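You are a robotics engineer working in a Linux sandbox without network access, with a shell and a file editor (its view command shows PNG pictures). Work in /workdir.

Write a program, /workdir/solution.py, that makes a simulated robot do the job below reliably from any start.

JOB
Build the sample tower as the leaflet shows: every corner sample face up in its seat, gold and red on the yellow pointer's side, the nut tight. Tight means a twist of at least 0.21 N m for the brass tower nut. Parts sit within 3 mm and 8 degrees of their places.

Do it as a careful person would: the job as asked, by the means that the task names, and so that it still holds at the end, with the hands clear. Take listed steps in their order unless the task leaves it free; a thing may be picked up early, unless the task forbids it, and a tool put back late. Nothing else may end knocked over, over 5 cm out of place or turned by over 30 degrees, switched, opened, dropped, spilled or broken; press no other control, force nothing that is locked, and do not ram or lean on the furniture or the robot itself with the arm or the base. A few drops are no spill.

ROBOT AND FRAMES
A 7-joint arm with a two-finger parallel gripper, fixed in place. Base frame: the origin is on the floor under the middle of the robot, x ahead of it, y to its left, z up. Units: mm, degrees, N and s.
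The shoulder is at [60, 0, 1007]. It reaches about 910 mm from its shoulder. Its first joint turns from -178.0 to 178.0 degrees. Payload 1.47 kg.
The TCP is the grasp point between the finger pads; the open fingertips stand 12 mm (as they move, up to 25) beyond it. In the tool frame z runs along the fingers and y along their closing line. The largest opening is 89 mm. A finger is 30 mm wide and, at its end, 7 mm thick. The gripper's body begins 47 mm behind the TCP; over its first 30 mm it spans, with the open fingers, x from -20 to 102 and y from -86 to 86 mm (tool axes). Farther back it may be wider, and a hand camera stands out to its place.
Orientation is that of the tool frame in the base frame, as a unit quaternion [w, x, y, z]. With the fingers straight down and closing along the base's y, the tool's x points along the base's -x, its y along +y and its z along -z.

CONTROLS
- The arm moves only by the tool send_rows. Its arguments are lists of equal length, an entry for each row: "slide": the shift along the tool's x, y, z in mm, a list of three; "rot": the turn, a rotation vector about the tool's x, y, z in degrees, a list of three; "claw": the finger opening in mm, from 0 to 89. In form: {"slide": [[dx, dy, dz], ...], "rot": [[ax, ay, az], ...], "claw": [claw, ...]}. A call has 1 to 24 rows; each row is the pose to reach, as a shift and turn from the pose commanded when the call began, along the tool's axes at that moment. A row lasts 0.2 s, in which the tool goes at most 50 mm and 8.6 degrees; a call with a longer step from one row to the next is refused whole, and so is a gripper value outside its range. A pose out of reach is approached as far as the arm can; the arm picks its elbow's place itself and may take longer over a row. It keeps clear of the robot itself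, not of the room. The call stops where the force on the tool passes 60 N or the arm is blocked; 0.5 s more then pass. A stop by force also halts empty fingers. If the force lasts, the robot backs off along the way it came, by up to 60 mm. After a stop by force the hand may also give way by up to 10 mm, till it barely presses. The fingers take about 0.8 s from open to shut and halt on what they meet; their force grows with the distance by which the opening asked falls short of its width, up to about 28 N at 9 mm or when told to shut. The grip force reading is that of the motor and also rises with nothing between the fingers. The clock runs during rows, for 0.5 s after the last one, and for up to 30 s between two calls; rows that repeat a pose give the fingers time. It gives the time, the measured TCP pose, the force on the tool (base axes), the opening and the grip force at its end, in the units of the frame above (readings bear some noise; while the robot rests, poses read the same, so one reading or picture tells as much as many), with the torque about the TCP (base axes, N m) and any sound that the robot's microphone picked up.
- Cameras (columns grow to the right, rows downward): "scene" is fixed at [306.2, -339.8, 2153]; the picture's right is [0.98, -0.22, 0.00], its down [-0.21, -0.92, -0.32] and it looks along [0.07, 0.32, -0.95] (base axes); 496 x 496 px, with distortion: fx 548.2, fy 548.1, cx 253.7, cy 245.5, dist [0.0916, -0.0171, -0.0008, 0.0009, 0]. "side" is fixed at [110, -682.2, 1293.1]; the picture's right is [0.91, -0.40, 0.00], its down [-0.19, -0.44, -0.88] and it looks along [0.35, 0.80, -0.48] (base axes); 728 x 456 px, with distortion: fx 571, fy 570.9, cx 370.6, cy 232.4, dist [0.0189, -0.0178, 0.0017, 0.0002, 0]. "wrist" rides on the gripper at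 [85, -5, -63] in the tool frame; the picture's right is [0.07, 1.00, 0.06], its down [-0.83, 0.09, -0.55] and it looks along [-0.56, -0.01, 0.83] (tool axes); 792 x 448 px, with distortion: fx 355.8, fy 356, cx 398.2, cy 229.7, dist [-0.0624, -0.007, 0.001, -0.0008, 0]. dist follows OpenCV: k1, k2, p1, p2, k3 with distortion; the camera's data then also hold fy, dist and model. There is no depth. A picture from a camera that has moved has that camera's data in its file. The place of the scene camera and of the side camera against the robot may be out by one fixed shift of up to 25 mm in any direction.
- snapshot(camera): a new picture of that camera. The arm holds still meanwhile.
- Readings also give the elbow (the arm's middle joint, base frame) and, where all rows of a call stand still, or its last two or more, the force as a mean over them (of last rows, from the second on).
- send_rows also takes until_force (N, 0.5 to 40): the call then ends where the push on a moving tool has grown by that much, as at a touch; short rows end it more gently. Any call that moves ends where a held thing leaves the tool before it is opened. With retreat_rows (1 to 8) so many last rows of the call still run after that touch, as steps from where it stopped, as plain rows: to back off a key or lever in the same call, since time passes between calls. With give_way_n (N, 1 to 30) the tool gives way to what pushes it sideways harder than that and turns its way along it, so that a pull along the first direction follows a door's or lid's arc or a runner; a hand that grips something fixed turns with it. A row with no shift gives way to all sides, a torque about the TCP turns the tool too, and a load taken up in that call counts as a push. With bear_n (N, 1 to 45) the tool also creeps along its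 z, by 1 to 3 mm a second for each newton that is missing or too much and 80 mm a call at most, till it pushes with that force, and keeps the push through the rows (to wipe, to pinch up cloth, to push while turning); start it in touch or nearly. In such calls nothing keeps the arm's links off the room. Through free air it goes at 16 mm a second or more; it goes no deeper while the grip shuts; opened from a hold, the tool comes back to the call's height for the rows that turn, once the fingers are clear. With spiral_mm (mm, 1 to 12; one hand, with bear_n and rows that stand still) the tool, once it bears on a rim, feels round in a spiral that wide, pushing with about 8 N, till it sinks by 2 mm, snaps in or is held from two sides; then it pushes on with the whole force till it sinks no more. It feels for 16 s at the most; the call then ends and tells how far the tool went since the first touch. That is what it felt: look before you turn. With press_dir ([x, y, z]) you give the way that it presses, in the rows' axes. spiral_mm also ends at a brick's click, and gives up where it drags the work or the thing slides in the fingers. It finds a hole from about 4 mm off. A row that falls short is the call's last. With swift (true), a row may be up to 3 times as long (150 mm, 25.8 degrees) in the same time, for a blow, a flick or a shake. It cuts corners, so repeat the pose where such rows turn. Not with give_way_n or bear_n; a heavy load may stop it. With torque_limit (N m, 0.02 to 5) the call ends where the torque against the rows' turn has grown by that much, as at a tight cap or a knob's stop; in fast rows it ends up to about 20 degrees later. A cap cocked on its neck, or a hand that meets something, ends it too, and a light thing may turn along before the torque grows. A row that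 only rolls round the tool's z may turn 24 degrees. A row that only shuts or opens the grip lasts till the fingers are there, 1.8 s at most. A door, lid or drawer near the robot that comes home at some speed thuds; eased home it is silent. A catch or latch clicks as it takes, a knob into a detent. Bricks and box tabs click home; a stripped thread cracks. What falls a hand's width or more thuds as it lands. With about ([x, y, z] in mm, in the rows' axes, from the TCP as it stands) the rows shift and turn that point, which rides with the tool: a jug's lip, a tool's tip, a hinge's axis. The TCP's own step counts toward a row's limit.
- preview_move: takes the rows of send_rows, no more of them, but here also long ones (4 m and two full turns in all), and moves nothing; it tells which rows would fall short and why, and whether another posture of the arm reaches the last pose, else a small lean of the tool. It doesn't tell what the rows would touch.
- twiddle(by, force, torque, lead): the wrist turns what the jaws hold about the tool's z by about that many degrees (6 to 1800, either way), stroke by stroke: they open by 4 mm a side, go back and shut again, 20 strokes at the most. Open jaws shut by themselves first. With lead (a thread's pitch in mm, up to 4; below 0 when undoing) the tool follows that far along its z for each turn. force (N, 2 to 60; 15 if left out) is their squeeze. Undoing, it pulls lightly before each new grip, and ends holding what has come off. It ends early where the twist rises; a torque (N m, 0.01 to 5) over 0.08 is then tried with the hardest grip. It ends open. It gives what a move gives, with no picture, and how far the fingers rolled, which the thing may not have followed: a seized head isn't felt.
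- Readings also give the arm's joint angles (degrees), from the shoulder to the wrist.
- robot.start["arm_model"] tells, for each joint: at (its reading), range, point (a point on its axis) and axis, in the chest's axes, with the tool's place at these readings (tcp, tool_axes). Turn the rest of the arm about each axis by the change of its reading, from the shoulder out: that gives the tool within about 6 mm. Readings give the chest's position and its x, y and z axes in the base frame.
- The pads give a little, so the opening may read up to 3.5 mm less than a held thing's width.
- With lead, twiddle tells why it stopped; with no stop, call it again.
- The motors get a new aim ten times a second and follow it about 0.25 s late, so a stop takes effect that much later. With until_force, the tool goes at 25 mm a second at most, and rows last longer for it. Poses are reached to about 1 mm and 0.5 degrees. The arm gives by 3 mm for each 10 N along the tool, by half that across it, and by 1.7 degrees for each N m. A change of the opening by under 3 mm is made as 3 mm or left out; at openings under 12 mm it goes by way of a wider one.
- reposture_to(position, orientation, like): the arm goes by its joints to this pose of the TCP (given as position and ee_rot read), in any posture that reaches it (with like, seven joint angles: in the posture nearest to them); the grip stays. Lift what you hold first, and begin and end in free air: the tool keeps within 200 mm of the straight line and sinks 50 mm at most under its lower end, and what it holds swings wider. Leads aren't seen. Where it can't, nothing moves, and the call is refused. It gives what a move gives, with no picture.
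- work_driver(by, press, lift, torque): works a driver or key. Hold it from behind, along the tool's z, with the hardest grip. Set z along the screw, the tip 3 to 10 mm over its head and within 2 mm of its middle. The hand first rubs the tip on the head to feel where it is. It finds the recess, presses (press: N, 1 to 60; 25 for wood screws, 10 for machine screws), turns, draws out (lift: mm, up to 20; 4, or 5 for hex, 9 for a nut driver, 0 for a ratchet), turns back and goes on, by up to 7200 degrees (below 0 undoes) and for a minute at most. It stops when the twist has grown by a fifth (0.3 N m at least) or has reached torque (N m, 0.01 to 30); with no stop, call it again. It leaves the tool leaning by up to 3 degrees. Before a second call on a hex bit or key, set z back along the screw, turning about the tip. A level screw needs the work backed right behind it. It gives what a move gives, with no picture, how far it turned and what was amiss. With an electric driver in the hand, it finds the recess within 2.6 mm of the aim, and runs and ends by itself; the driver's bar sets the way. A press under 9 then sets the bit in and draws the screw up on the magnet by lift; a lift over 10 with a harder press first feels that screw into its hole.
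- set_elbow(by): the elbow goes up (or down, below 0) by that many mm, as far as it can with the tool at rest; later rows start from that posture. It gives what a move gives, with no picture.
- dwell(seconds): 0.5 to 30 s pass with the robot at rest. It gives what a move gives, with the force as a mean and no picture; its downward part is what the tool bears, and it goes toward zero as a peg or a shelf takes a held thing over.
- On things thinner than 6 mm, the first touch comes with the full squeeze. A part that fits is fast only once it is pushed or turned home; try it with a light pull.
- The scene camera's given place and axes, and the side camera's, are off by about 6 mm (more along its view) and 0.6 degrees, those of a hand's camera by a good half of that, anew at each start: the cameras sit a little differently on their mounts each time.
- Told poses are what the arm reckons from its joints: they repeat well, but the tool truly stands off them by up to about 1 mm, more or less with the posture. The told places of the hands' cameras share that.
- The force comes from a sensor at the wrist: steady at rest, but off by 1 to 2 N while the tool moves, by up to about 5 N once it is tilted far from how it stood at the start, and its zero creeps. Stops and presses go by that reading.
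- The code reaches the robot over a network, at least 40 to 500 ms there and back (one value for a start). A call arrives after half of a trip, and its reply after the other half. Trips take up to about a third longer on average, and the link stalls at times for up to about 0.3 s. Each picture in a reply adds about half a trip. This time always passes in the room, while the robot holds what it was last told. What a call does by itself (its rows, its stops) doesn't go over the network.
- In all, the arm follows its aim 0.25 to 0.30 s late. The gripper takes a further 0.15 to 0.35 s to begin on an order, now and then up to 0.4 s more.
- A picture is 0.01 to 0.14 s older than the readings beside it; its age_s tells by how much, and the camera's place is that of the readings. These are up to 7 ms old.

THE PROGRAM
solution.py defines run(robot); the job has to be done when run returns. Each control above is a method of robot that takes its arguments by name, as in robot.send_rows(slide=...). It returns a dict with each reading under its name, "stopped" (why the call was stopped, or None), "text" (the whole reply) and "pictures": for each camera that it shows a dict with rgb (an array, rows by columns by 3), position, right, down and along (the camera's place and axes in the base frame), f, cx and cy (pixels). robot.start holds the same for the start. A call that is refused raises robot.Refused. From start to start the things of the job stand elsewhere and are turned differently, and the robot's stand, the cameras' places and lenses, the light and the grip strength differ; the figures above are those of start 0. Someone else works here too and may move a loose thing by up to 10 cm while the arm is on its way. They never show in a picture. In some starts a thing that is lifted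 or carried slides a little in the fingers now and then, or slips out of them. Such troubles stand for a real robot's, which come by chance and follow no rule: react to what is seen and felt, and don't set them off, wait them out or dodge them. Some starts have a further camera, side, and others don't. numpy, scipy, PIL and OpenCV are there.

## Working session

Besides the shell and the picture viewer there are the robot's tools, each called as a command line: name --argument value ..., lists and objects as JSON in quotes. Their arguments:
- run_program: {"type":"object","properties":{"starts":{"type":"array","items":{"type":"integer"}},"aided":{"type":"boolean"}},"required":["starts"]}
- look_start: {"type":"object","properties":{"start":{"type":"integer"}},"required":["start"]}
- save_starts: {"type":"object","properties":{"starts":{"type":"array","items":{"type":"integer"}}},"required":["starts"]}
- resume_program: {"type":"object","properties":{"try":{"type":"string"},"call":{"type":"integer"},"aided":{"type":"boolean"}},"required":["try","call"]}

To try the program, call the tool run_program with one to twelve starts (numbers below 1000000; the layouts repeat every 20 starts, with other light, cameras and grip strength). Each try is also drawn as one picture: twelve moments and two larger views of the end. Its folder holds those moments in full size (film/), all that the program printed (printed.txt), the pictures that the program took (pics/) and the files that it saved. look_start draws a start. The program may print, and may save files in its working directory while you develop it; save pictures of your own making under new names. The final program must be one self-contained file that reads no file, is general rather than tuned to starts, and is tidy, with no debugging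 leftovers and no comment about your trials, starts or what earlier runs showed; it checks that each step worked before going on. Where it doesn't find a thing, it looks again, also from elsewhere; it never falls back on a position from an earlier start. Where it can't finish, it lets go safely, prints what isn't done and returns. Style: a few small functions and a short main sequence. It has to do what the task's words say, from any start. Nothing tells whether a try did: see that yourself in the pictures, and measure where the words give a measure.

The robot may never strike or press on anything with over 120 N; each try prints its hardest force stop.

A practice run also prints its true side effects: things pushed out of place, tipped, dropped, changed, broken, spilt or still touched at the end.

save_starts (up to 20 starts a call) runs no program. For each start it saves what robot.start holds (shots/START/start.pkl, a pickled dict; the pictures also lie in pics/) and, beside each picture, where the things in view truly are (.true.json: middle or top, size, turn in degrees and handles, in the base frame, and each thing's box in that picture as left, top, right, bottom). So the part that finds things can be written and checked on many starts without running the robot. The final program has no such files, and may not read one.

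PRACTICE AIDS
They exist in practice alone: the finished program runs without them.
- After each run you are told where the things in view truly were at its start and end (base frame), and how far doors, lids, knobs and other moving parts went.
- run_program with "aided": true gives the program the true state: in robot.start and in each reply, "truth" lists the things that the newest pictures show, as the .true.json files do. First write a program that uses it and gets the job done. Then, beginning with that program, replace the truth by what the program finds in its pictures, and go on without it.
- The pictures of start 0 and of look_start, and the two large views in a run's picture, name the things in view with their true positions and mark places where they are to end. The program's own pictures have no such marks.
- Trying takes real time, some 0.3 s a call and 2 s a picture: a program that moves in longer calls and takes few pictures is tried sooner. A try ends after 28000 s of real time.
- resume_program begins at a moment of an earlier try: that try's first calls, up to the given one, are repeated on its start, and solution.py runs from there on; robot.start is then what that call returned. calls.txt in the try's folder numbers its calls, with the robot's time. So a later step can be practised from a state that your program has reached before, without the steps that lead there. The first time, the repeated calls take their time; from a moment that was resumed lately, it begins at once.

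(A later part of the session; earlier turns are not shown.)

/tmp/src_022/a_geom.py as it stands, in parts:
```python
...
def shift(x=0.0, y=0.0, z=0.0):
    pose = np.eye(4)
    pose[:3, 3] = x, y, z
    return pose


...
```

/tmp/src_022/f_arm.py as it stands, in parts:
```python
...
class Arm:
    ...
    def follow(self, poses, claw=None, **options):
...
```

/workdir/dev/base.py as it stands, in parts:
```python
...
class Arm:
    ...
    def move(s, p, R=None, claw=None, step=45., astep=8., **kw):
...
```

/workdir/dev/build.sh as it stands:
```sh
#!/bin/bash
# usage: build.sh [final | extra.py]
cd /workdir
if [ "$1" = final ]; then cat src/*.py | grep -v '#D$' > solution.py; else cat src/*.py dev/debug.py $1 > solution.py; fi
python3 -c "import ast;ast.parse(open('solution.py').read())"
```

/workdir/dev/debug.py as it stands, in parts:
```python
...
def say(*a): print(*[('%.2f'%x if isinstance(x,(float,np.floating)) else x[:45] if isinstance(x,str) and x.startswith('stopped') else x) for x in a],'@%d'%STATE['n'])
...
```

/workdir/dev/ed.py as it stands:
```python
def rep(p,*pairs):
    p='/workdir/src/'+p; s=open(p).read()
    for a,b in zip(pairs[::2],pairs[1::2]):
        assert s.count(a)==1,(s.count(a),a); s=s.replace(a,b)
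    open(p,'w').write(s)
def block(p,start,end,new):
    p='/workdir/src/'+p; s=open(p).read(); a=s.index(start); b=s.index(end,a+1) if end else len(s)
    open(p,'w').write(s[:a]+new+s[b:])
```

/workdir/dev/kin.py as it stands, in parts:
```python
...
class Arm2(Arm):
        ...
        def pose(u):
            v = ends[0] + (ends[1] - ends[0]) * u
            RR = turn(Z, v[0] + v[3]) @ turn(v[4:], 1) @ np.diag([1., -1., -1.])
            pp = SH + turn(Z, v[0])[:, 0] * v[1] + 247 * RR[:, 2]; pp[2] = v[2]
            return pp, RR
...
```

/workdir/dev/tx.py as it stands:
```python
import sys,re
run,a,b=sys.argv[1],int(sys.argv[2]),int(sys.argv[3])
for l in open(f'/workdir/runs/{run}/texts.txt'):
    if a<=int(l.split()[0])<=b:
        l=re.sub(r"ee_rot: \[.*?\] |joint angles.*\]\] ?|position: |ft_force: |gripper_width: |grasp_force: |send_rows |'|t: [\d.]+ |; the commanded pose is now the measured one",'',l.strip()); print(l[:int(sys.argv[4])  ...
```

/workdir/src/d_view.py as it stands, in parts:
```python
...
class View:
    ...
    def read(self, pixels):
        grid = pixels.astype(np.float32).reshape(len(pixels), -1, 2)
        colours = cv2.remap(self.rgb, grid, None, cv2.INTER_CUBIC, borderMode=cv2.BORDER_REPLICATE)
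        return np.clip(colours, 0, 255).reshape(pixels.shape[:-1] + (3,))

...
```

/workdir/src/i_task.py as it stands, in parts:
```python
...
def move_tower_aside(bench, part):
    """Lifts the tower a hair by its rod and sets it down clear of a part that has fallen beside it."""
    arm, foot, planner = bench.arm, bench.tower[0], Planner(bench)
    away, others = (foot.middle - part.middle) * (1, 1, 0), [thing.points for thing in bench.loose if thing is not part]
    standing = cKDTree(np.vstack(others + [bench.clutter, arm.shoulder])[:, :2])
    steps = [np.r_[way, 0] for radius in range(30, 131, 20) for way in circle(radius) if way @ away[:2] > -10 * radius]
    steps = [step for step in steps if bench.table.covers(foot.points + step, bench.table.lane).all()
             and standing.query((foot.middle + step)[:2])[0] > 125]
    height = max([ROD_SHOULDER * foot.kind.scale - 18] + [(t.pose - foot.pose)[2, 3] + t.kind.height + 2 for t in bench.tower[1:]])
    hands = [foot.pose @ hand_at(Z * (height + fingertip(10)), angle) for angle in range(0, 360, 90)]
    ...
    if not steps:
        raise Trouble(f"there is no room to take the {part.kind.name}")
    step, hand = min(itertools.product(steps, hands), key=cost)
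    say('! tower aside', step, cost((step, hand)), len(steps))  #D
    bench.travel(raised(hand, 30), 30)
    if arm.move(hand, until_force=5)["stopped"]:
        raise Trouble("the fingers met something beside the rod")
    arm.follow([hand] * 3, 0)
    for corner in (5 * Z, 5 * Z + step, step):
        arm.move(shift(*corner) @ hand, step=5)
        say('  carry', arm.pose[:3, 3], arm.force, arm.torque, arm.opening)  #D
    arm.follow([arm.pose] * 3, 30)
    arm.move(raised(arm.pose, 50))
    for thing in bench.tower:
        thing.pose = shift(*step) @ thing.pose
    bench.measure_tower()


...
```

resume_program --try "022_start8" --call 547

```text
start 8: the program ran to its end; ended at 1627 s after 156 calls; force stops 0; side effects: none; picture: runs/026_start8/film.png
truly, at the start (base frame, mm): tower foot middle [588.0, 164.0, 833.0], turned -119.0 degrees; black sleeve middle [491.0, 570.0, 755.0], turned 87.0 degrees; large tier middle [691.0, 507.0, 755.0], turned 89.0 degrees; large gold corner sample middle [425.0, -7.0, 753.0], turned 126.0 degrees; large red corner sample middle [736.0, -19.0, 750.0], turned 11.0 degrees; large blue corner sample middle [616.0, -32.0, 753.0], turned 163.0 degrees; large white corner sample middle [538.0, -33.0, 753.0], turned -37.0 degrees; black sleeve middle [511.0, 449.0, 755.0], turned -64.0 degrees; medium tier middle [521.0, 353.0, 755.0], turned 0.0 degrees; medium gold corner sample middle [645.0, -206.0, 752.0], turned -138.0 degrees; medium red corner sample middle [487.0, -128.0, 752.0], turned 128.0 degrees; medium blue corner sample middle [582.0, -134.0, 752.0], turned -12.0 degrees; medium white corner sample middle [421.0, -131.0, 752.0], turned 96.0 degrees; black sleeve middle [510.0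, 518.0, 755.0], turned -5.0 degrees; small tier middle [713.0, 341.0, 755.0], turned 95.0 degrees; small gold corner sample middle [382.0, -246.0, 752.0], turned 72.0 degrees
truly, at the end (base frame, mm): tower foot middle [483.0, 183.0, 833.0], turned -116.0 degrees; black sleeve middle [497.0, 177.0, 764.0], turned 42.0 degrees; large tier middle [496.0, 176.0, 788.0], turned 64.0 degrees; large gold corner sample middle [476.0, 237.0, 791.0], turned -117.0 degrees; large red corner sample middle [436.0, 156.0, 791.0], turned -26.0 degrees; large blue corner sample middle [517.0, 116.0, 791.0], turned 64.0 degrees; large white corner sample middle [557.0, 197.0, 791.0], turned 155.0 degrees; black sleeve middle [497.0, 176.0, 811.0], turned -90.0 degrees; medium tier middle [496.0, 177.0, 835.0], turned -23.0 degrees; medium gold corner sample middle [477.0, 225.0, 837.0], turned -113.0 degrees; medium red corner sample middle [449.0, 157.0, 838.0], turned -22.0 degrees; medium blue corner sample middle [516.0, 128.0, 838.0], turned 67.0 degrees; medium white corner sample middle [545.0, 196.0, 837.0], turned 157.0 degrees; black sleeve middle [496.0, 176.0, 859.0], turned -44.0 degrees; small tier middle [497.0, 176.0, 882.0], turned 67.0 degrees; small gold corner sample middle [482.0, 214.0, 884.0], turned -113.0 degrees
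! tower aside [-108.3   19.1    0. ] 13.11 34 @19
! regrasp small gold sample 180.00 90.00 [552.3 -59.7 766.2] [ 0.  0. 38.] @39
! regrasp small gold sample 90.00 0.00 [557.9 -54.1 744.4] [ 0.  0. 38.] @56
The end 21 True
wall 568 cpu 24
```

```bash
cd /workdir; grep -vE "route|inspect|pre |down|tier \[" runs/026_start8/trace.txt | cut -c1-150
```

```text
  tower [ 0.2  0.2  0.1  0.   0.  -0. ] 0.81 0.86 #1 @7
small gold sample at [599.5  74.2 757.8] tilt 157.14 0.81 @19
  plan inf None inf @19
! tower aside [-108.3   19.1    0. ] 13.11 34 @19
  carry [600.4 156.6 928.8] [ -0.6  -0.2 -10. ] [-0.   0.2 -0.1] 10.00 @25
  carry [493.  176.8 936.9] [  0.1   0.2 -17.1] [-0.1  0.2 -0. ] 10.00 @26
  carry [494.8 176.4 931.5] [  0.7   0.2 -19.6] [-0.   0.1 -0. ] 10.00 @27
  tower [-3.1 -1.8  0.3  0.   0.   3.7] 0.83 0.87 #7 @33
small gold sample at [600.   72.3 751.8] tilt 180.00 0.88 @39
  plan inf None 21.22 @39
! regrasp small gold sample 180.00 90.00 [552.3 -59.7 766.2] [ 0.  0. 38.] @39
  lower True [ 0.9 -1.1  0.7 -0.1  0.3 -0.2] [ 0.5 -0.5  1.1] @48
small gold sample at [553.8 -59.6 766.3] tilt 90.00 0.82 @56
  plan inf None 4.97 @56
! regrasp small gold sample 90.00 0.00 [557.9 -54.1 744.4] [ 0.  0. 38.] @56
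  lower True [-0.6 -0.4  0.3 -0.4  0.  -0.2] [ 0.  -0.5  1.6] @65
small gold sample at [557.6 -53.7 743.6] tilt 0.00 0.84 @73
  plan 0.93 43.60 inf @73
  inhand [-0.8 -0.4 -0.7  0.2 -1.5  0.3] 0.91 43.50 #17 @82
  lower False [ 0.2 -0.8  8.8  0.5 -0.1  0.2] [ 0.8 -0.2  0.2] @83
  inhand [-0.3  0.5 -0.8 -0.   0.6 -0.4] 0.94 43.50 #19 @84
  lower False [ 0.3  0.1  0.1 -0.1  0.1  0. ] [1.1 0.  2. ] @85
  tower [ 0.5 -0.2 -0.4  0.   0.   0.7] 0.80 0.88 #22 @92
  tier on foot [ -0.3  -0.  136.4   0.   -0.   89.5] colour 0.77 0.64 @92
  CHECK [-1.   0.1 -0.9  0.4  1.3 -0.2] 0.83 0.50 #23 @92
header at [459.2 483.  744.6] tilt 0.00 0.84 @99
  plan 0.22 21.54 inf @99
  inhand [ 0.6 -0.4  0.2  0.2 -0.   0.2] 0.89 21.60 #27 @107
  rod [0.7 0.6 0.1] 0.83 #28 @107
  lower False [ 0.7 -0.6 -0.1 -0.1 -0.1  0. ] [ 0.7 -0.1 -0.1] @108
  lower True [ 0.3 -0.5  0.3  0.  -0.2  0. ] [ 1.3 -0.5  0.7] @109
  tower [-0.6 -0.3 -0.3  0.   0.  -0.1] 0.82 0.86 #30 @116
  CHECK [-0.1  0.3  0.5  0.1  0.3  0. ] 0.86 0.50 #31 @116
nut at [624.8 366.1 745.5] tilt 0.00 0.83 @121
  plan 0.03 30.80 inf @121
  inhand [ 0.  -0.1  0.4  0.   0.  -0. ] 0.97 31.30 #35 @129
  rod [-0.3 -0.1 -0.2] 0.80 #36 @129
  lower False [ 0.1  0.2 -0.1  0.1 -0.2  0. ] [ 0.8 -0.1 -0.7] @130
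  lower True [ 0.4  0.2 10.2  0.1 -0.1  0. ] [0.7 0.  0.2] @131
  twiddle 950.00 None [498.3 177.4 956.1] [0.4 0.  0.3] @132
  twiddle 900.00 None [497.6 177.  952.6] [ 0.5 -0.1  0.5] @133
  twiddle 489.00 the twist at the wrist rose to the torque asked for [497.1 177.2 951. ] [0.7 0.1 0.5] @134
  twiddle 0.00 the twist at the wrist rose to the torque asked for [497.1 177.1 951.1] [0.6 0.1 0.5] @135
  turned [ 0.4 -0.2 -0.   0.   0.  -0. ] 0.86 @137
  tighten 0.30 4.52 stopped in row 13: the torque grew by the amo [-0.3  0.  -0.6 -0.   0.2 16.3] [1.4 0.4 1.3] -0.13 31.60 @141
  turned [-0.4  0.7  0.3  0.   0.  -0.8] 0.74 @144
  tighten 0.33 5.29 stopped in row 8: the torque grew by the amou [ 0.   0.2  0.5 -0.1  0.2  4.9] [ 0.  -0.2  0.8] -0.08 31.60 @148
  turned [-0.2 -0.1  0.   0.   0.  -0.2] 0.78 @151
  tower [ 0.2 -0.5 -0.5  0.   0.  -0.1] 0.68 0.73 #38 @155
  CHECK [ 0.   0.3  1.2 -0.   0.4 -0. ] 0.83 0.50 #39 @155
The end 21 True
```

```bash
cd /workdir && python3 dev/tx.py 026_start8 22 29 230
```

```text
22 {claw: 1, until_force: 10} | [601.4, 158.5, 960.3] [0.6, 0.0, 0.0] torque: [-0.02, 0.11, -0.02] 30.0 0.0 
23 {claw: 1, until_force: 5} | [601.8, 157.2, 928.9] [0.8, -0.1, 0.3] torque: [0.01, 0.14, -0.02] 30.0 0.1 
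24 {claw: 3} | [601.9, 157.1, 928.8] [0.7, -0.1, -0.1] mean force: [0.61, -0.11, 0.03] torque: [0.0, 0.11, -0.18] 10.5 28.3 
25 {claw: 2} | [600.4, 156.6, 928.8] [-0.6, -0.2, -10.0] torque: [-0.02, 0.16, -0.14] 10.0 28.2 
26 {claw: 22} | [493.0, 176.8, 936.9] [0.1, 0.2, -17.1] torque: [-0.11, 0.16, -0.01] 10.0 28.2 
27 {claw: 2} | [494.8, 176.4, 931.5] [0.7, 0.2, -19.6] torque: [-0.01, 0.07, -0.02] 10.0 27.7 
28 {claw: 3} | [495.7, 176.1, 931.2] [0.8, -0.1, 0.1] mean force: [0.7, -0.27, -2.25] torque: [0.01, 0.14, -0.01] 29.7 0.1 
29 {claw: 2} | [495.3, 176.2, 980.7] [0.6, 0.1, -0.2] torque: [-0.03, 0.11, -0.02] 29.7 0.0 
```

```bash
cd /workdir && python3 - <<'EOF'
exec(open('dev/ed.py').read())
rep('i_task.py','''    for corner in (5 * Z, 5 * Z + step, step):
        arm.move(shift(*corner) @ hand, step=5)
        say('  carry', arm.pose[:3, 3], arm.force, arm.torque, arm.opening)  #D
''','''    arm.follow([shift(*share * step + 5 * Z) @ hand for share in np.linspace(0, 1, 20)] + [shift(*step) @ hand] * 3)
    say('  carry', (arm.pose - hand)[:3, 3], arm.force, arm.torque, arm.opening)  #D
''','"""Lifts the tower a hair by its rod and sets it down clear of a part that has fallen beside it."""','"""Slides the tower clear of a part that has fallen beside it, easing its weight by the rod."""')
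EOF
python3 dev/resume.py 022_start8 212 1 566 -6 && dev/build.sh dev/extra.py
```

```text
18 ['small gold sample', 'header'] 2
```

resume_program --try "022_start8" --call 547

```text
start 8: the program ran to its end; ended at 1388 s after 121 calls; force stops 0; side effects: none; picture: runs/027_start8/film.png
truly, at the start (base frame, mm): tower foot middle [588.0, 164.0, 833.0], turned -119.0 degrees; black sleeve middle [491.0, 570.0, 755.0], turned 87.0 degrees; large tier middle [691.0, 507.0, 755.0], turned 89.0 degrees; large gold corner sample middle [425.0, -7.0, 753.0], turned 126.0 degrees; large red corner sample middle [736.0, -19.0, 750.0], turned 11.0 degrees; large blue corner sample middle [616.0, -32.0, 753.0], turned 163.0 degrees; large white corner sample middle [538.0, -33.0, 753.0], turned -37.0 degrees; black sleeve middle [511.0, 449.0, 755.0], turned -64.0 degrees; medium tier middle [521.0, 353.0, 755.0], turned 0.0 degrees; medium gold corner sample middle [645.0, -206.0, 752.0], turned -138.0 degrees; medium red corner sample middle [487.0, -128.0, 752.0], turned 128.0 degrees; medium blue corner sample middle [582.0, -134.0, 752.0], turned -12.0 degrees; medium white corner sample middle [421.0, -131.0, 752.0], turned 96.0 degrees; black sleeve middle [510.0, 518.0, 755.0], turned -5.0 degrees; small tier middle [713.0, 341.0, 755.0], turned 95.0 degrees; small gold corner sample middle [382.0, -246.0, 752.0], turned 72.0 degrees
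truly, at the end (base frame, mm): tower foot middle [481.0, 181.0, 833.0], turned -116.0 degrees; large tier middle [494.0, 175.0, 788.0], turned 64.0 degrees; large gold corner sample middle [473.0, 235.0, 791.0], turned -117.0 degrees; large red corner sample middle [433.0, 154.0, 791.0], turned -26.0 degrees; large blue corner sample middle [514.0, 115.0, 791.0], turned 64.0 degrees; large white corner sample middle [554.0, 195.0, 791.0], turned 155.0 degrees; medium tier middle [494.0, 175.0, 835.0], turned -23.0 degrees; medium gold corner sample middle [475.0, 223.0, 838.0], turned -113.0 degrees; medium red corner sample middle [446.0, 154.0, 838.0], turned -23.0 degrees; medium blue corner sample middle [513.0, 127.0, 838.0], turned 68.0 degrees; medium white corner sample middle [542.0, 194.0, 838.0], turned 158.0 degrees; small tier middle [494.0, 175.0, 882.0], turned 66.0 degrees; small gold corner sample middle [480.0, 213.0, 884.0], turned -115.0 degrees; small red corner sample middle [456.0, 161.0, 884.0], turned -24.0 degrees; small blue corner sample middle [508.0, 137.0, 884.0], turned 66.0 degrees; small white corner sample middle [531.0, 189.0, 884.0], turned 156.0 degrees
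! tower aside [-108.3   19.1    0. ] 13.11 34 @19
! regrasp small gold sample 180.00 90.00 [552.3 -59.7 766.2] [ 0.  0. 38.] @37
! regrasp small gold sample 90.00 0.00 [557.9 -54.1 744.4] [ 0.  0. 38.] @54
! not in place @89
The end 19 False
wall 189 cpu 21
```

```bash
cd /workdir && grep -E "carry|  tower|CHECK" runs/027_start8/trace.txt | cut -c1-150; python3 dev/resume.py 022_start18 156 1 444 49 && dev/build.sh dev/extra.py
```

```text
  tower [-0.   0.1  0.3  0.   0.  -0. ] 0.82 0.88 #1 @7
  carry [-107.8   18.    -0.3] [ 2.1 -0.2  0.1] [ 0.1  0.1 -0. ] 10.00 @25
  tower [-1.3  1.3 -0.   0.   0.   3.7] 0.88 0.85 #7 @31
  tower [ 0.3 -0.6 -0.1  0.   0.   0. ] 0.83 0.84 #22 @89
  CHECK [ 3.   0.6  1.6  0.7 -2.2  2.5] 0.76 0.50 #23 @89
  tower [-0.1 -0.   0.1  0.   0.  -1.7] 0.74 0.81 #34 @120
  CHECK [-0.  -0.4 -0.7  0.7  1.1 -0.5] 0.81 0.50 #35 @120
15 ['small white sample', 'small blue sample'] 5
```

resume_program --try "022_start18" --call 414

```text
start 18: the program ran to its end; ended at 1100 s after 89 calls; force stops 0; side effects: none; picture: runs/028_start18/film.png
truly, at the start (base frame, mm): tower foot middle [448.0, 163.0, 837.0], turned 72.0 degrees; black sleeve middle [178.0, 507.0, 762.0], turned -143.0 degrees; large tier middle [412.0, 551.0, 762.0], turned 77.0 degrees; large gold corner sample middle [403.0, -9.0, 759.0], turned -43.0 degrees; large red corner sample middle [566.0, -76.0, 759.0], turned 82.0 degrees; large blue corner sample middle [298.0, -68.0, 759.0], turned 150.0 degrees; large white corner sample middle [479.0, -34.0, 759.0], turned -88.0 degrees; black sleeve middle [295.0, 441.0, 762.0], turned -143.0 degrees; medium tier middle [267.0, 322.0, 762.0], turned 100.0 degrees; medium gold corner sample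 middle [576.0, -192.0, 758.0], turned -102.0 degrees; medium red corner sample middle [485.0, -115.0, 758.0], turned 118.0 degrees; medium blue corner sample middle [401.0, -143.0, 758.0], turned 131.0 degrees; medium white corner sample middle [352.0, -149.0, 758.0], turned -37.0 degrees; black sleeve middle [247.0, 415.0, 762.0], turned -66.0 degrees; small tier middle [466.0, 352.0, 762.0], turned 12.0 degrees; small gold corner sample middle [413.0, -279.0, 758.0], turned 131.0 degrees
truly, at the end (base frame, mm): tower foot middle [447.0, 162.0, 837.0], turned 72.0 degrees; black sleeve middle [433.0, 167.0, 770.0], turned 175.0 degrees; large tier middle [434.0, 167.0, 793.0], turned -18.0 degrees; large gold corner sample middle [462.0, 110.0, 795.0], turned 72.0 degrees; large red corner sample middle [489.0, 194.0, 796.0], turned 162.0 degrees; large blue corner sample middle [405.0, 222.0, 796.0], turned -108.0 degrees; large white corner sample middle [378.0, 139.0, 796.0], turned -17.0 degrees; black sleeve middle [434.0, 167.0, 816.0], turned -175.0 degrees; medium tier middle [434.0, 167.0, 839.0], turned 69.0 degrees; medium gold corner sample middle [455.0, 121.0, 841.0], turned 70.0 degrees; medium red corner sample middle [479.0, 188.0, 841.0], turned 159.0 degrees; medium blue corner sample middle [414.0, 212.0, 841.0], turned -111.0 degrees; medium white corner sample middle [388.0, 147.0, 841.0], turned -21.0 degrees; black sleeve middle [434.0, 167.0, 862.0], turned -99.0 degrees; small tier middle [434.0, 167.0, 884.0], turned -20.0 degrees; small gold corner sample middle [413.0, -279.0, 758.0], turned 131.0 degrees
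! regrasp small white sample 180.00 180.00 [ 557.9 -102.2  765.6] [ 0.  0. 38.] @21
! regrasp small white sample 180.00 90.00 [557.9 -85.8 771.5] [ 0.  0. 38.] @36
! regrasp small white sample 90.00 0.00 [557.9 -78.2 750.4] [ 0.  0. 38.] @51
The end 16 False
wall 137 cpu 17
```

```bash
cd /workdir && awk -F@ '$2>=70 && $2<=120' runs/027_start8/trace.txt | grep -vE "route|inspect" | cut -c1-120; python3 dev/tx.py 027_start8 81 86 170; python3 dev/show.py 027_start8 19c 21c 22c 23c
```

```text
small gold sample at [558.8 -52.5 743. ] tilt 0.00 0.81 @70
  plan 0.93 43.60 inf @70
  pre [-0.7  0.2 -0.  -0.  -0.   0.1] 0.95 room 30.00 #16 @73
  down None [-0.  -0.   0.4  0.1 -0.1 -0.3] [-66.  55.  69. 113. -62.  60.  33.] @74
  inhand [-0.8 -0.5 -0.6  0.1  0.2  0.2] 0.89 43.50 #17 @79
  tier [ 1.5  0.  -0.  -0.2 -0.3 -0.6] 0.88 #18 @79
  lower False [-0.2 -0.3  8.6 -0.   0.4  0.4] [ 0.8 -0.1  0.1] @80
  inhand [-0.6 -0.2 -0.9 -0.1  1.  -0.1] 0.90 43.50 #19 @81
  tier [ 1.3  0.3 -0.3 -0.5 -0.3 -0.4] 0.92 #20 @81
  lower False [ 0.5  0.6  0.2 -0.1 -0.2 -0.3] [0.7 0.2 0.8] @82
  tower [ 0.3 -0.6 -0.1  0.   0.   0. ] 0.83 0.84 #22 @89
  tier on foot [ -0.3   0.1 136.3   0.1  -0.   89.4] colour 0.67 0.63 @89
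  CHECK [ 3.   0.6  1.6  0.7 -2.2  2.5] 0.76 0.50 #23 @89
! not in place @89
small gold sample at [480.  215.6 880.2] tilt 7.07 0.79 @101
  plan 1.89 43.60 inf @101
  pre [ 0.3  0.9 -0.1 -0.  -0.1 -0.5] 0.82 room 3.80 #28 @104
  down None [ 0.7 -0.6 -1.1 -0.1  0.   0.1] [ 29.  -0.  -3. 128.   8.  48.  42.] @105
  inhand [ 1.5 -0.7 -2.2 -0.8  0.2 -1.1] 0.65 44.00 #29 @110
  tier [ 0.8 -1.4 -0.3 -0.2  0.  -1.6] 0.86 #30 @110
  lower False [ 0.7 -0.1  9.5 -0.2 -0.5  0.1] [ 0.8 -0.2  0.6] @111
  inhand [-0.  -0.2 -0.8 -0.4 -0.6 -0.4] 0.72 44.00 #31 @112
  tier [ 0.6 -1.1 -0.1 -0.1 -0.1 -1.6] 0.91 #32 @112
  lower False [-0.5  0.3 -0.5 -0.3  0.2 -0.3] [0.8 0.4 0.9] @113
  tower [-0.1 -0.   0.1  0.   0.  -1.7] 0.74 0.81 #34 @120
  tier on foot [ -0.4   0.2 136.3   0.    0.1  89.8] colour 0.56 0.77 @120
  CHECK [-0.  -0.4 -0.7  0.7  1.1 -0.5] 0.81 0.50 #35 @120
82 {claw: 1, until_force: 5} | [483.8, 228.3, 909.0] [0.7, 0.2, 0.8] torque: [0.0, 0.11, -0.02] 43.5 28.0 
83 {claw: 3} | [483.8, 228.2, 908.9] [0.6, 0.0, 0.3] mean force: [0.65, 0.03, 0.37] torque: [-0.01, 0.11, -0.02] 44.0 1.2 
84 {claw: 4} | [483.6, 228.2, 907.8] [0.7, -0.1, 0.2] mean force: [0.71, 0.01, 0.3] torque: [0.01, 0.11, -0.03] 46.7 0.0 
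85 {claw: 4} | [482.3, 227.6, 948.4] [0.7, -0.3, 0.3] torque: [0.03, 0.11, -0.02] 46.7 0.1 
86 {claw: 9} | [489.5, 85.3, 990.1] [0.2, 0.1, 0.6] torque: [-0.05, 0.08, -0.02] 88.8 0.1 
```

View /workdir/v/a.png

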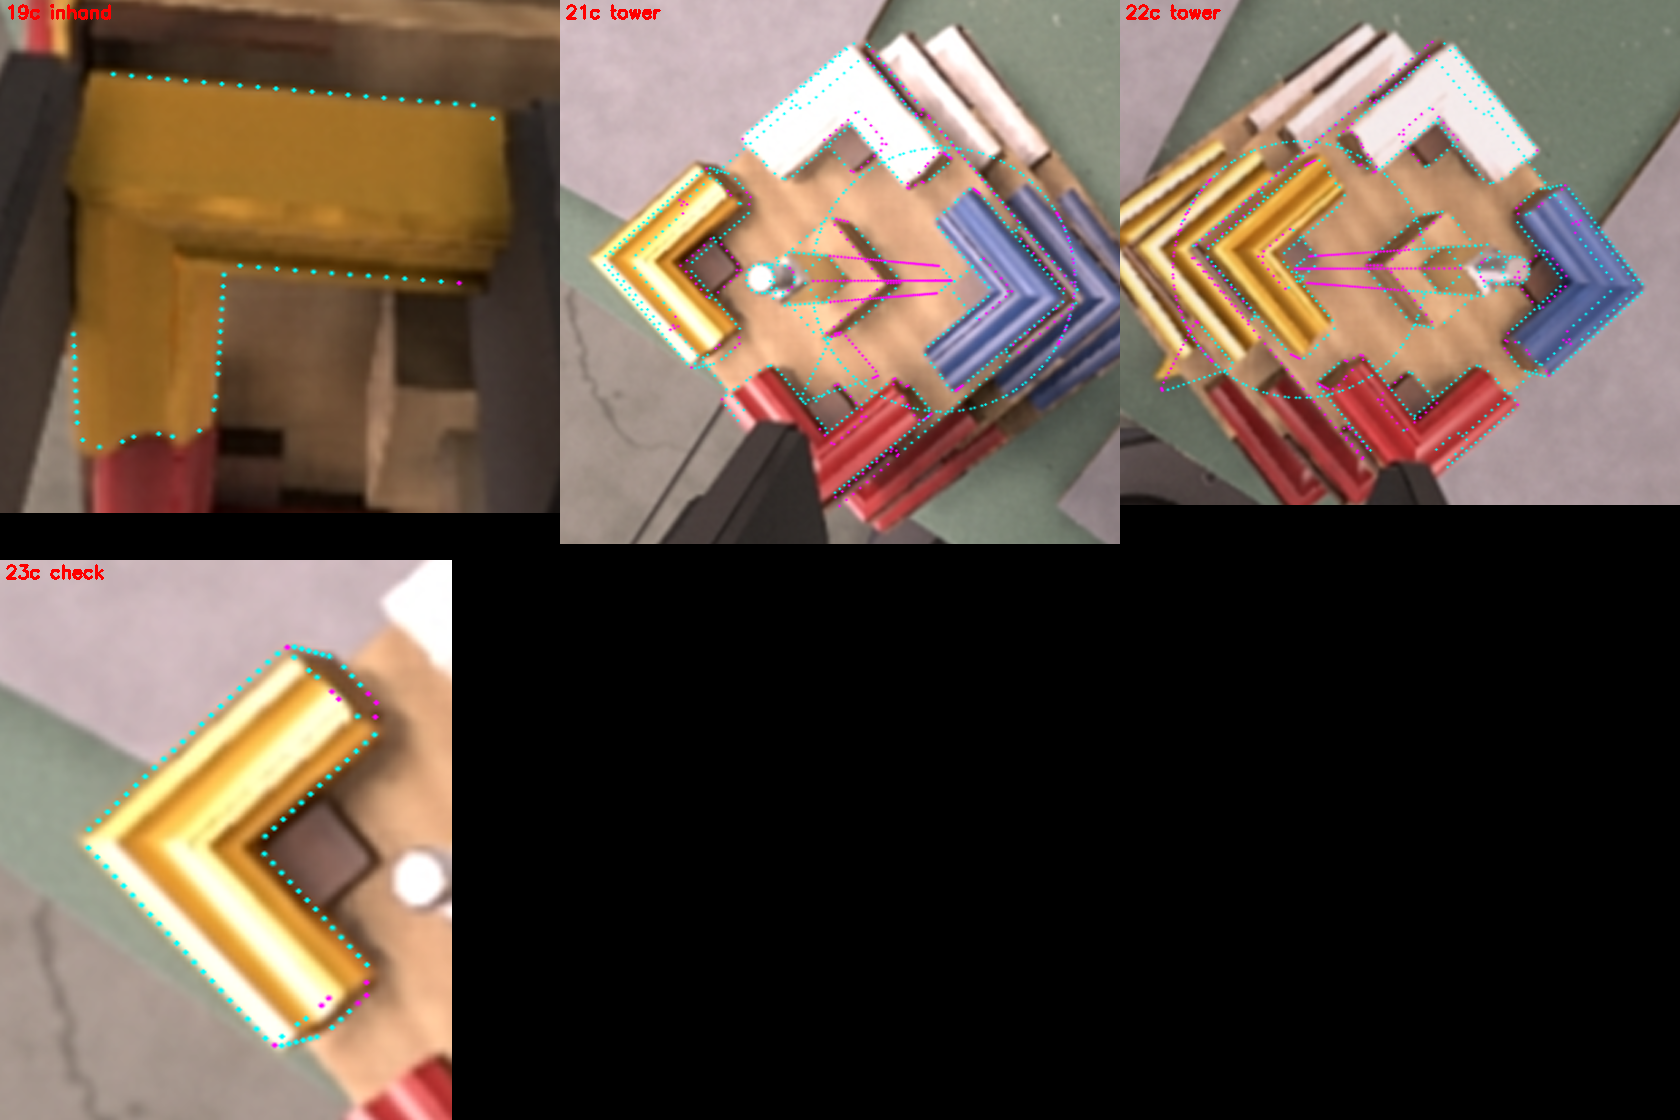

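```bash
cd /workdir && wc -l src/*.py && cat src/i_task.py
```

```text
   87 src/a_geom.py
   80 src/b_shape.py
   76 src/c_parts.py
  162 src/d_view.py
  357 src/e_find.py
  133 src/f_arm.py
  131 src/g_plan.py
  253 src/h_bench.py
  376 src/i_task.py
 1655 total
# ---------------------------------------------------------------- picking up and putting down

def pick(bench, part, grasp):
    arm, (way_in, *way_out) = bench.arm, grasp.way
    room = Planner(bench, part).room(grasp.start @ grasp.hold, grasp.width + 6)
    bench.travel(shift(*way_in) @ grasp.start @ grasp.hold, min(89, grasp.width + np.clip(3 + room, 6, 14)))
    others = [thing for thing in bench.loose + bench.tower if 0 < np.linalg.norm(thing.middle - part.middle) < 150]
    view = arm.look()
    seen = refit(Thing(part.kind, grasp.start), [view], (0.8, 0.8, 0.4, 0, 0, 0.8), screens=others)
    say('  pre', six(inv(grasp.start @ grasp.hold) @ seen.pose @ grasp.hold), seen.score, 'room', room, keep('pre', [view], [seen]))  #D
    if seen.score < 0.45 or apart(seen.pose, grasp.start)[0] > 4:
        raise Trouble(f"the {part.kind.name} is no longer where it was")
    hand = seen.pose @ grasp.hold
    reply = arm.move(hand, until_force=5)
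    say('  down', reply['stopped'], six(inv(hand) @ arm.pose), arm.joints.round())  #D
    if apart(arm.pose, hand)[0] > 3:
        raise Trouble(f"the fingers met something beside the {part.kind.name}")
    arm.follow([arm.pose if reply["stopped"] else hand] * 3, 0)
    if abs(arm.opening - grasp.width) > 4:
        raise Trouble(f"the fingers did not close on the {part.kind.name}")
    bench.loose.remove(part)
    bench.held, bench.grasp = Thing(part.kind, inv(arm.pose) @ seen.pose), grasp
    for pose in [shift(*step) @ arm.pose for step in way_out]:
        if arm.move(pose, step=13)["stopped"] or not holding(bench):
            raise Trouble(f"the {part.kind.name} was not lifted")


def holding(bench):
    return bench.held is not None and bench.arm.opening > bench.grasp.width - 5


def in_hand(bench, view):
    """Measures how the held part sits in the fingers, and returns it as it stands in the room."""
    arm, kind = bench.arm, bench.held.kind
    part = Thing(kind, arm.pose @ bench.held.pose)
    frame = shift(*apply(arm.pose, Z * fingertip(arm.opening))) @ turn(Z * split(arm.pose)[0])
    spread = np.array((0.8, 0.6, 3, 0.7, 2, 0.7) if kind.period else (0.2, 0.6, 3, 0.3, 0.5, 0))
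    seen = refit(part, [view], spread, frame)
    if seen.score < 0.65:
        wide = refit(refit(part, [view], (2, 0.6, 4, 1, 8, 1), frame), [view], spread, frame)
        seen = wide if wide.score > seen.score + 0.2 else seen
    d = six(inv(frame) @ seen.pose @ inv(part.pose) @ frame)  #D
    say('! slid ' + kind.name if np.abs(d).max() > 2.5 else '  inhand', d, seen.score, arm.opening, keep('inhand', [view], [seen]))  #D
    if not holding(bench) or seen.score < 0.4:
        raise Trouble(f"the {kind.name} does not sit in the fingers")
    bench.held.pose = inv(arm.pose) @ seen.pose
    return seen


def lower(bench, goal, past, force=5):
    """Takes the held part straight toward a pose and a little past it, till it touches; returns the way left."""
    reply = bench.arm.move(raised(goal, -past) @ inv(bench.held.pose), until_force=force)
    say('  lower', bool(reply['stopped']), six(inv(goal) @ bench.arm.pose @ bench.held.pose), bench.arm.force)  #D
    if not holding(bench):
        raise Trouble(f"the {bench.held.kind.name} slipped out")
    return (bench.arm.pose @ bench.held.pose - goal)[2, 3]


def feel_for_hole(arm, width):
    p = arm.pose  #D
    reply = arm.follow([arm.pose] * 2, bear_n=8, spiral_mm=width, press_dir=(-arm.pose[2, :3]).tolist())
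    say('! spiral', reply['stopped'], (arm.pose - p)[:3, 3], arm.force)  #D


def release(bench, gap, aside=0.0):
    """Eases the grip, opens it by a gap while the hand steps aside along the closing line, and withdraws."""
    arm = bench.arm
    hand, width = arm.pose, max(arm.opening, bench.grasp.width)
    arm.follow([hand] * 3, width)
    arm.follow([hand @ shift(y=aside)] * 4, min(89, width + gap))
    bench.held = None
    arm.move(raised(arm.pose, 15) @ shift(z=-25), step=12)


def put_down(bench, pose):
    """Sets the held part down on the table."""
    kind = bench.held.kind
    bench.travel(raised(pose, 30) @ inv(bench.held.pose))
    lower(bench, pose, 10)
    bench.loose.append(Thing(kind, bench.arm.pose @ bench.held.pose, 0.8))
    release(bench, 8)


def plan(bench, planner, part):
    """The best grasp that takes a part straight to the tower."""
    goals = places(bench, part.kind)
    drop = 40 if part.kind.form == "sample" else (above_rod(bench, goals[0], 32) - goals[0])[2, 3]
    return planner.best(planner.takes(part, goals[0], LEANS[part.kind.form]), goals, drop)


def free_poses(bench, part, rest):
    """Poses in which a part could rest so on the table, clear of all else; the handiest first."""
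    kind, (attitude, period) = part.kind, rest
    standing = np.vstack([thing.points for thing in bench.loose + bench.tower if thing is not part] + [bench.clutter])[::2]
    spots = bench.table.flat_spots(kind.radius, bench.tower[0].pose[2, 3])
    spots = spots[cKDTree(standing[:, :2]).query(spots[:, :2])[0] > max(0.7 * kind.radius + 8, min(kind.radius + 30, 70))]
    way = np.abs(np.linalg.norm((spots - bench.arm.shoulder)[:, :2], axis=1) - 500) + 0.3 * np.linalg.norm(spots - part.middle, axis=1)
    for spot in spots[np.argsort(way + 80 * (spots[:, 2] != bench.table.level))[:60]]:
        for angle in range(0, period or 1, 15 if kind.form == "tier" else 45):
            pose = shift(*spot) @ turn(Z * angle) @ attitude
            if clearance(pose, kind.box, standing * (1, 1, 0) + Z * spot[2]) > 7:
                yield pose


def plan_regrasp(bench, planner, part):
    """A grasp that sets a part down where, or how, it can be taken better; its cost includes the step after."""
    def onward(moved):
        cost = plan(bench, planner, moved).cost
        for attitude, _ in moved.kind.rests:
            if cost > 10 and 45 < tilt(moved.pose) - tilt(attitude) < 135:
                poses = [shift(*moved.middle[:2], bench.table.level) @ turn(Z * angle) @ attitude for angle in range(0, 360, 45)]
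                cost = min(cost, tilt(moved.pose) / 9 + planner.best(planner.takes(moved, poses[0], REGRASP_LEANS), poses, 30).cost)
        return cost

    best = Grasp(np.inf)
    for rest in part.kind.rests if tilt(part.pose) > 45 else part.kind.rests[:1]:
        takes, least = planner.takes(part, rest[0], REGRASP_LEANS)[:20], tilt(rest[0]) / 9
        for tried, pose in enumerate(free_poses(bench, part, rest) if takes else ()):
            grasp = planner.best(takes, [pose], 30)
            if grasp.cost + least < best.cost:
                best = min(best, grasp._replace(cost=grasp.cost + onward(Thing(part.kind, pose))), key=lambda way: way.cost)
            if best.cost < takes[0].cost + least + 1.5 + 0.2 * tried:
                break
    return best


def move_tower_aside(bench, part):
    """Slides the tower clear of a part that has fallen beside it, easing its weight by the rod."""
    arm, foot, planner = bench.arm, bench.tower[0], Planner(bench)
    away, others = (foot.middle - part.middle) * (1, 1, 0), [thing.points for thing in bench.loose if thing is not part]
    standing = cKDTree(np.vstack(others + [bench.clutter, arm.shoulder])[:, :2])
    steps = [np.r_[way, 0] for radius in range(30, 131, 20) for way in circle(radius) if way @ away[:2] > -10 * radius]
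    steps = [step for step in steps if bench.table.covers(foot.points + step, bench.table.lane).all()
             and standing.query((foot.middle + step)[:2])[0] > 125]
    height = max([ROD_SHOULDER * foot.kind.scale - 18] + [(t.pose - foot.pose)[2, 3] + t.kind.height + 2 for t in bench.tower[1:]])
    hands = [foot.pose @ hand_at(Z * (height + fingertip(10)), angle) for angle in range(0, 360, 90)]

    def cost(way):
        step, hand = way
        return (planner.passage(hand, 30, [30 * Z, step, step + 30 * Z]) + 2 * abs(unit(step) @ hand[:3, 0])
                + 0.1 * max(0, 190 - np.linalg.norm(away + step)) + 0.1 * max(80, abs(arm.polar(shift(*step) @ hand)[1] - 500)))

    if not steps:
        raise Trouble(f"there is no room to take the {part.kind.name}")
    step, hand = min(itertools.product(steps, hands), key=cost)
    say('! tower aside', step, cost((step, hand)), len(steps))  #D
    bench.travel(raised(hand, 30), 30)
    if arm.move(hand, until_force=5)["stopped"]:
        raise Trouble("the fingers met something beside the rod")
    arm.follow([hand] * 3, 0)
    arm.follow([shift(*share * step + 5 * Z) @ hand for share in np.linspace(0, 1, 20)] + [shift(*step) @ hand] * 3)
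    say('  carry', (arm.pose - hand)[:3, 3], arm.force, arm.torque, arm.opening)  #D
    arm.follow([arm.pose] * 3, 30)
    arm.move(raised(arm.pose, 50))
    for thing in bench.tower:
        thing.pose = shift(*step) @ thing.pose
    bench.measure_tower()


# ---------------------------------------------------------------- building

def seat(kind, tier_pose, foot):
    """Where a sample belongs on its tier."""
    quarters = round(bearing((inv(tier_pose) @ foot.pose)[:2, 0]) / 90)
    way_out = (TIERS[kind.size][0] - 3.37 - SAMPLES[kind.size][0] / 2) * kind.scale
    return tier_pose @ turn(Z * (90 * quarters + SEAT_TURNS[kind.colour])) @ shift(way_out, way_out, PLATE * kind.scale)


def places(bench, kind):
    """The equally good poses that a part may have on the tower."""
    foot = bench.tower[0]
    if kind.form == "sample":
        return [levelled(Thing(kind, seat(kind, top_floor(bench.tower)[0].pose, foot))).pose]
    height = FOOT_TOP * kind.scale + sum(t.kind.height for t in bench.tower[1:] if t.kind.form != "sample")
    return [foot.pose @ shift(z=height) @ turn(Z * angle) for angle in range(90, 450, kind.period or 15)]


def above_rod(bench, goal, gap):
    foot = bench.tower[0]
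    return raised(goal, foot.pose[2, 3] + foot.kind.height + gap - goal[2, 3])


def aim_at_rod(bench):
    """Brings the held part just over the rod's top; returns its place on the tower as seen from there."""
    goal = bench.grasp.goal
    bench.travel(above_rod(bench, goal, 32) @ inv(bench.held.pose))
    view = bench.arm.look()
    part = in_hand(bench, view)
    if part.kind.form != "tier":          # a tier hides the tower
        move, support = tower_move(bench.tower, [view], (0.7, 0.7, 0.3, 0, 0, 0.2), screens=[part])
        say('  rod', (move @ goal - goal)[:3, 3], support, keep('rod', [view], bench.tower[:1] + top_floor(bench.tower)))  #D
        if support < 0.45:
            raise Trouble("the tower is no longer where it was")
        goal = move @ goal
    lower(bench, above_rod(bench, goal, 4), 0)
    return goal


def thread(bench):
    """Slides the held part down the rod and lets it go at the bottom."""
    arm, kind, goal = bench.arm, bench.held.kind, aim_at_rod(bench)
    for _ in range(4):
        left = lower(bench, goal, 2, 6)
        if left < 12 and (left > 2.5 or kind.form == "tier"):
            view = arm.look()
            part = in_hand(bench, view)
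            left = (part.pose - goal)[2, 3]
            rod = refit(bench.tower[0], [view], (1, 1, 0.3, 0, 0, 0.2), screens=[part] + bench.tower[1:])
            say('  on rod', rod.score, keep('onrod', [view], [rod]))  #D
            if kind.form == "tier" and rod.score < 0.3:
                raise Trouble(f"the {kind.name} missed the rod")
        if left < 2.5:
            release(bench, 10)
            return
        feel_for_hole(arm, 4)
    raise Trouble(f"the {kind.name} does not go down the rod")


def lay(bench):
    """Lowers the held sample into its seat, measured anew on the way down."""
    arm, kind, (tier, *placed) = bench.arm, bench.held.kind, top_floor(bench.tower)
    bench.travel(raised(bench.grasp.goal, 40) @ inv(bench.held.pose))
    for attempt in range(4):
        view = arm.look()
        seen = refit(tier, [view], (1, 1, 0.3, 0.4, 0.4, 1), screens=[in_hand(bench, view), bench.tower[0]] + placed)
        goal = seat(kind, seen.pose, bench.tower[0])
        say('  tier', six(inv(bench.grasp.goal) @ goal), seen.score, keep('tier', [view], [seen]))  #D
        if seen.score < 0.5:
            raise Trouble("the tower is no longer where it was")
        on_fence = FENCE_TOP * kind.scale + 1 - apply(inv(bench.held.pose), Z * fingertip(arm.opening))[2]
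        if attempt and lower(bench, raised(goal, np.clip(on_fence, 0, 3)), 0.7) < 1.4 + 0.6 * attempt:
            release(bench, 3.6, np.sign((goal - seen.pose)[:3, 3] @ arm.pose[:3, 1]))      # away from the next sample
            return
        lower(bench, goal, -9)
    raise Trouble(f"the {kind.name} does not go into its seat")


def run_down(arm):
    """Spins the nut down its thread with a light grip, till it stops at the first stroke."""
    for _ in range(7):
        reply = arm.note(arm.robot.twiddle(by=1800, force=8, torque=0.07, lead=PITCH))
        say('  twiddle', reply.get('fingers rolled'), reply['stopped'], arm.pose[:3, 3], arm.force)  #D
        if reply["stopped"] and abs(reply["fingers rolled"]) < 60:
            return
    raise Trouble("the nut does not run down")


def twist(bench, steps, torque, push):
    """Turns the nut on in small steps while pressing the tower onto the table; tells whether it felt tight."""
    arm = bench.arm
    azimuth, _, _, heading = arm.polar(arm.pose)[:4]
    hand = hand_at(apply(places(bench, bench.kit["nut"])[0], Z * (4 + fingertip(bench.grasp.width))),
                   azimuth + np.clip(wrap(heading + arm.joints[6]) - arm.joints[6], -120, 120))
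    arm.follow(arm.arc(arm.pose, raised(hand, 8)), 45)
    arm.move(hand)
    arm.follow([hand] * 4, 0)
    reply = arm.follow([arm.pose @ turn(Z * max(0, 2 * k)) for k in range(-3, steps + 1)], bear_n=push, torque_limit=torque)
    say('  tighten', torque, push, reply['stopped'], six(inv(hand) @ arm.pose), arm.force, '%.2f' % arm.torque[2], arm.opening)  #D
    felt = ("torque" in (reply["stopped"] or "") or arm.torque[2] > TIGHT + 0.035) and abs(arm.opening - bench.grasp.width) < 4
    arm.follow([arm.pose] * 3, 45)
    arm.move(raised(arm.pose, 15))
    return felt


def screw(bench):
    """Puts the held nut on the stud, runs it down and twists it tight, pressing harder if the tower turns along."""
    arm, kind = bench.arm, bench.held.kind
    lower(bench, aim_at_rod(bench), -4)
    bench.held, felt, turned = None, 0, 0.0
    run_down(arm)
    arm.move(raised(arm.pose, 15))
    for _ in range(10):
        move, _ = tower_move(bench.tower, [arm.look()], (1.5, 1.5, 0.3, 0, 0, 5), screens=[Thing(kind, places(bench, kind)[0])])
        say('  turned', six(inv(bench.tower[0].pose) @ move @ bench.tower[0].pose), _)  #D
        for thing in bench.tower:
            thing.pose = move @ thing.pose
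        turned += abs(rotvec(move)[2])
        if felt == 2 or turned > 20:
            break
        felt += twist(bench, 10 if turned < 2 else 5, TIGHT + 0.09 + 0.03 * felt, min(4.5 + turned, 12))
        bench.tight = felt > 0


def install(bench, kind):
    """Takes a part to the tower, first setting it down afresh as often as that is needed."""
    for _ in range(6):
        part = bench.locate(kind)
        planner = Planner(bench, part)
        grasp = plan(bench, planner, part)
        detour = plan_regrasp(bench, planner, part) if grasp.cost > 7 else Grasp(np.inf)
        say('  plan', grasp.cost, grasp.width, detour.cost)  #D
        if grasp.cost < min(detour.cost + 4, 30):
            pick(bench, part, grasp)
            return {"sample": lay, "nut": screw}.get(kind.form, thread)(bench)
        beside = np.linalg.norm(part.middle - bench.tower[0].pose[:3, 3]) < 160 and part.middle[2] < bench.table.level + 30
        if detour.cost < (36 if beside else 50):
            say('! regrasp', kind.name, tilt(part.pose), tilt(detour.goal), detour.goal[:3, 3], detour.way[-1])  #D
            pick(bench, part, detour)
            put_down(bench, detour.goal)
        elif beside:
            move_tower_aside(bench, part)
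        else:
            break
    raise Trouble(f"there is no way to take the {kind.name}")


def back_off(bench):
    """Puts back what the hand still holds, or else notes where it was lost, and withdraws."""
    arm = bench.arm
    arm.note(arm.robot.dwell(seconds=1.0))
    if holding(bench):
        try:
            put_down(bench, shift(*bench.grasp.way[-1][:2]) @ bench.grasp.start)
        except Trouble:
            arm.note(arm.robot.dwell(seconds=1.0))
    if holding(bench):
        arm.move(raised(arm.pose, -300), until_force=4)
    if bench.held:
        below = np.r_[apply(arm.pose, bench.held.middle)[:2], bench.table.level]
        bench.held, bench.lost_at = None, [below] + [tier.middle for tier in top_floor(bench.tower)[:1]]
    arm.follow([arm.pose] * 3, min(89, arm.opening + 6))
    bench.stand_back()


def check(bench, kind, least):
    """Counts a part to the tower if it is seen in its place, with at least that share of its outline."""
    part = Thing(kind, places(bench, kind)[0])
    views, coloured = bench.measure_tower(newcomers=[part]), True
    if kind.form == "sample":
        tier, *placed = top_floor(bench.tower)
        tier.pose = refit(tier, views, (0.7, 0.7, 0.5, 1, 1, 1.5), screens=bench.tower[:1] + placed + [part]).pose
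        part.pose = seat(kind, tier.pose, bench.tower[0])
        coloured = max(top.overlap(part, top.uncovered(placed))[0] for top in bench.tops(views, part.pose[2, 3])) > 0.25
        say('  tier on foot', six(inv(bench.tower[0].pose) @ tier.pose), 'colour', *[top.overlap(part, top.uncovered(placed))[0] for top in bench.tops(views, part.pose[2, 3])])  #D
    seen = refit(part, views, (1.5, 1.5, 2, 2, 2, 2), screens=bench.tower)
    say('  CHECK', six(inv(part.pose) @ seen.pose), seen.score, least, keep('check', views[:1], [seen]))  #D
    if coloured and seen.score > least and kind.alike(part.pose, seen.pose, 2.5, 4.5):
        bench.tower, bench.lost_at = bench.tower + [seen], []
        return True
    bench.lost_at.append(seen.middle)
    return False


def add(bench, kind):
    """Adds a part to the tower, trying again after a mishap."""
    for _ in range(7):
        try:
            if abs(bench.arm.joints[2]) > 60:
                bench.stand_back()
            install(bench, kind)
            least = 0.5
        except (Trouble, bench.arm.robot.Refused) as trouble:
            print(f"Trouble with the {kind.name}: {trouble}")
            say('!', bench.arm.reply['t'], kind.name, ':', str(trouble)[:70], bench.arm.pose[:3, 3].round(), bench.arm.opening)  #D
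            back_off(bench)
            least = 0.68
        if check(bench, kind, least):
            return
        say('! not in place' * (least < .6))  #D
    raise Trouble(f"the {kind.name} could not be put in its place")


def run(robot):
    bench = Bench(robot)
    STATE['bench'] = bench  #D
    try:
        bench.survey()
        bench.measure_tower(3)
        while bench.needed:
            add(bench, bench.needed[0])
        bench.stand_back()
    except (Trouble, robot.Refused) as trouble:
        print("Stopped:", trouble)
        bench.arm.move(raised(bench.arm.pose, 40), min(89, bench.arm.opening + 6), until_force=10)
    undone = [kind.name for kind in bench.needed] + ["tightening the nut"] * (not bench.tight)
    print("Not done: " + ", ".join(undone) if undone else "The tower is built and the nut is tight.")
```

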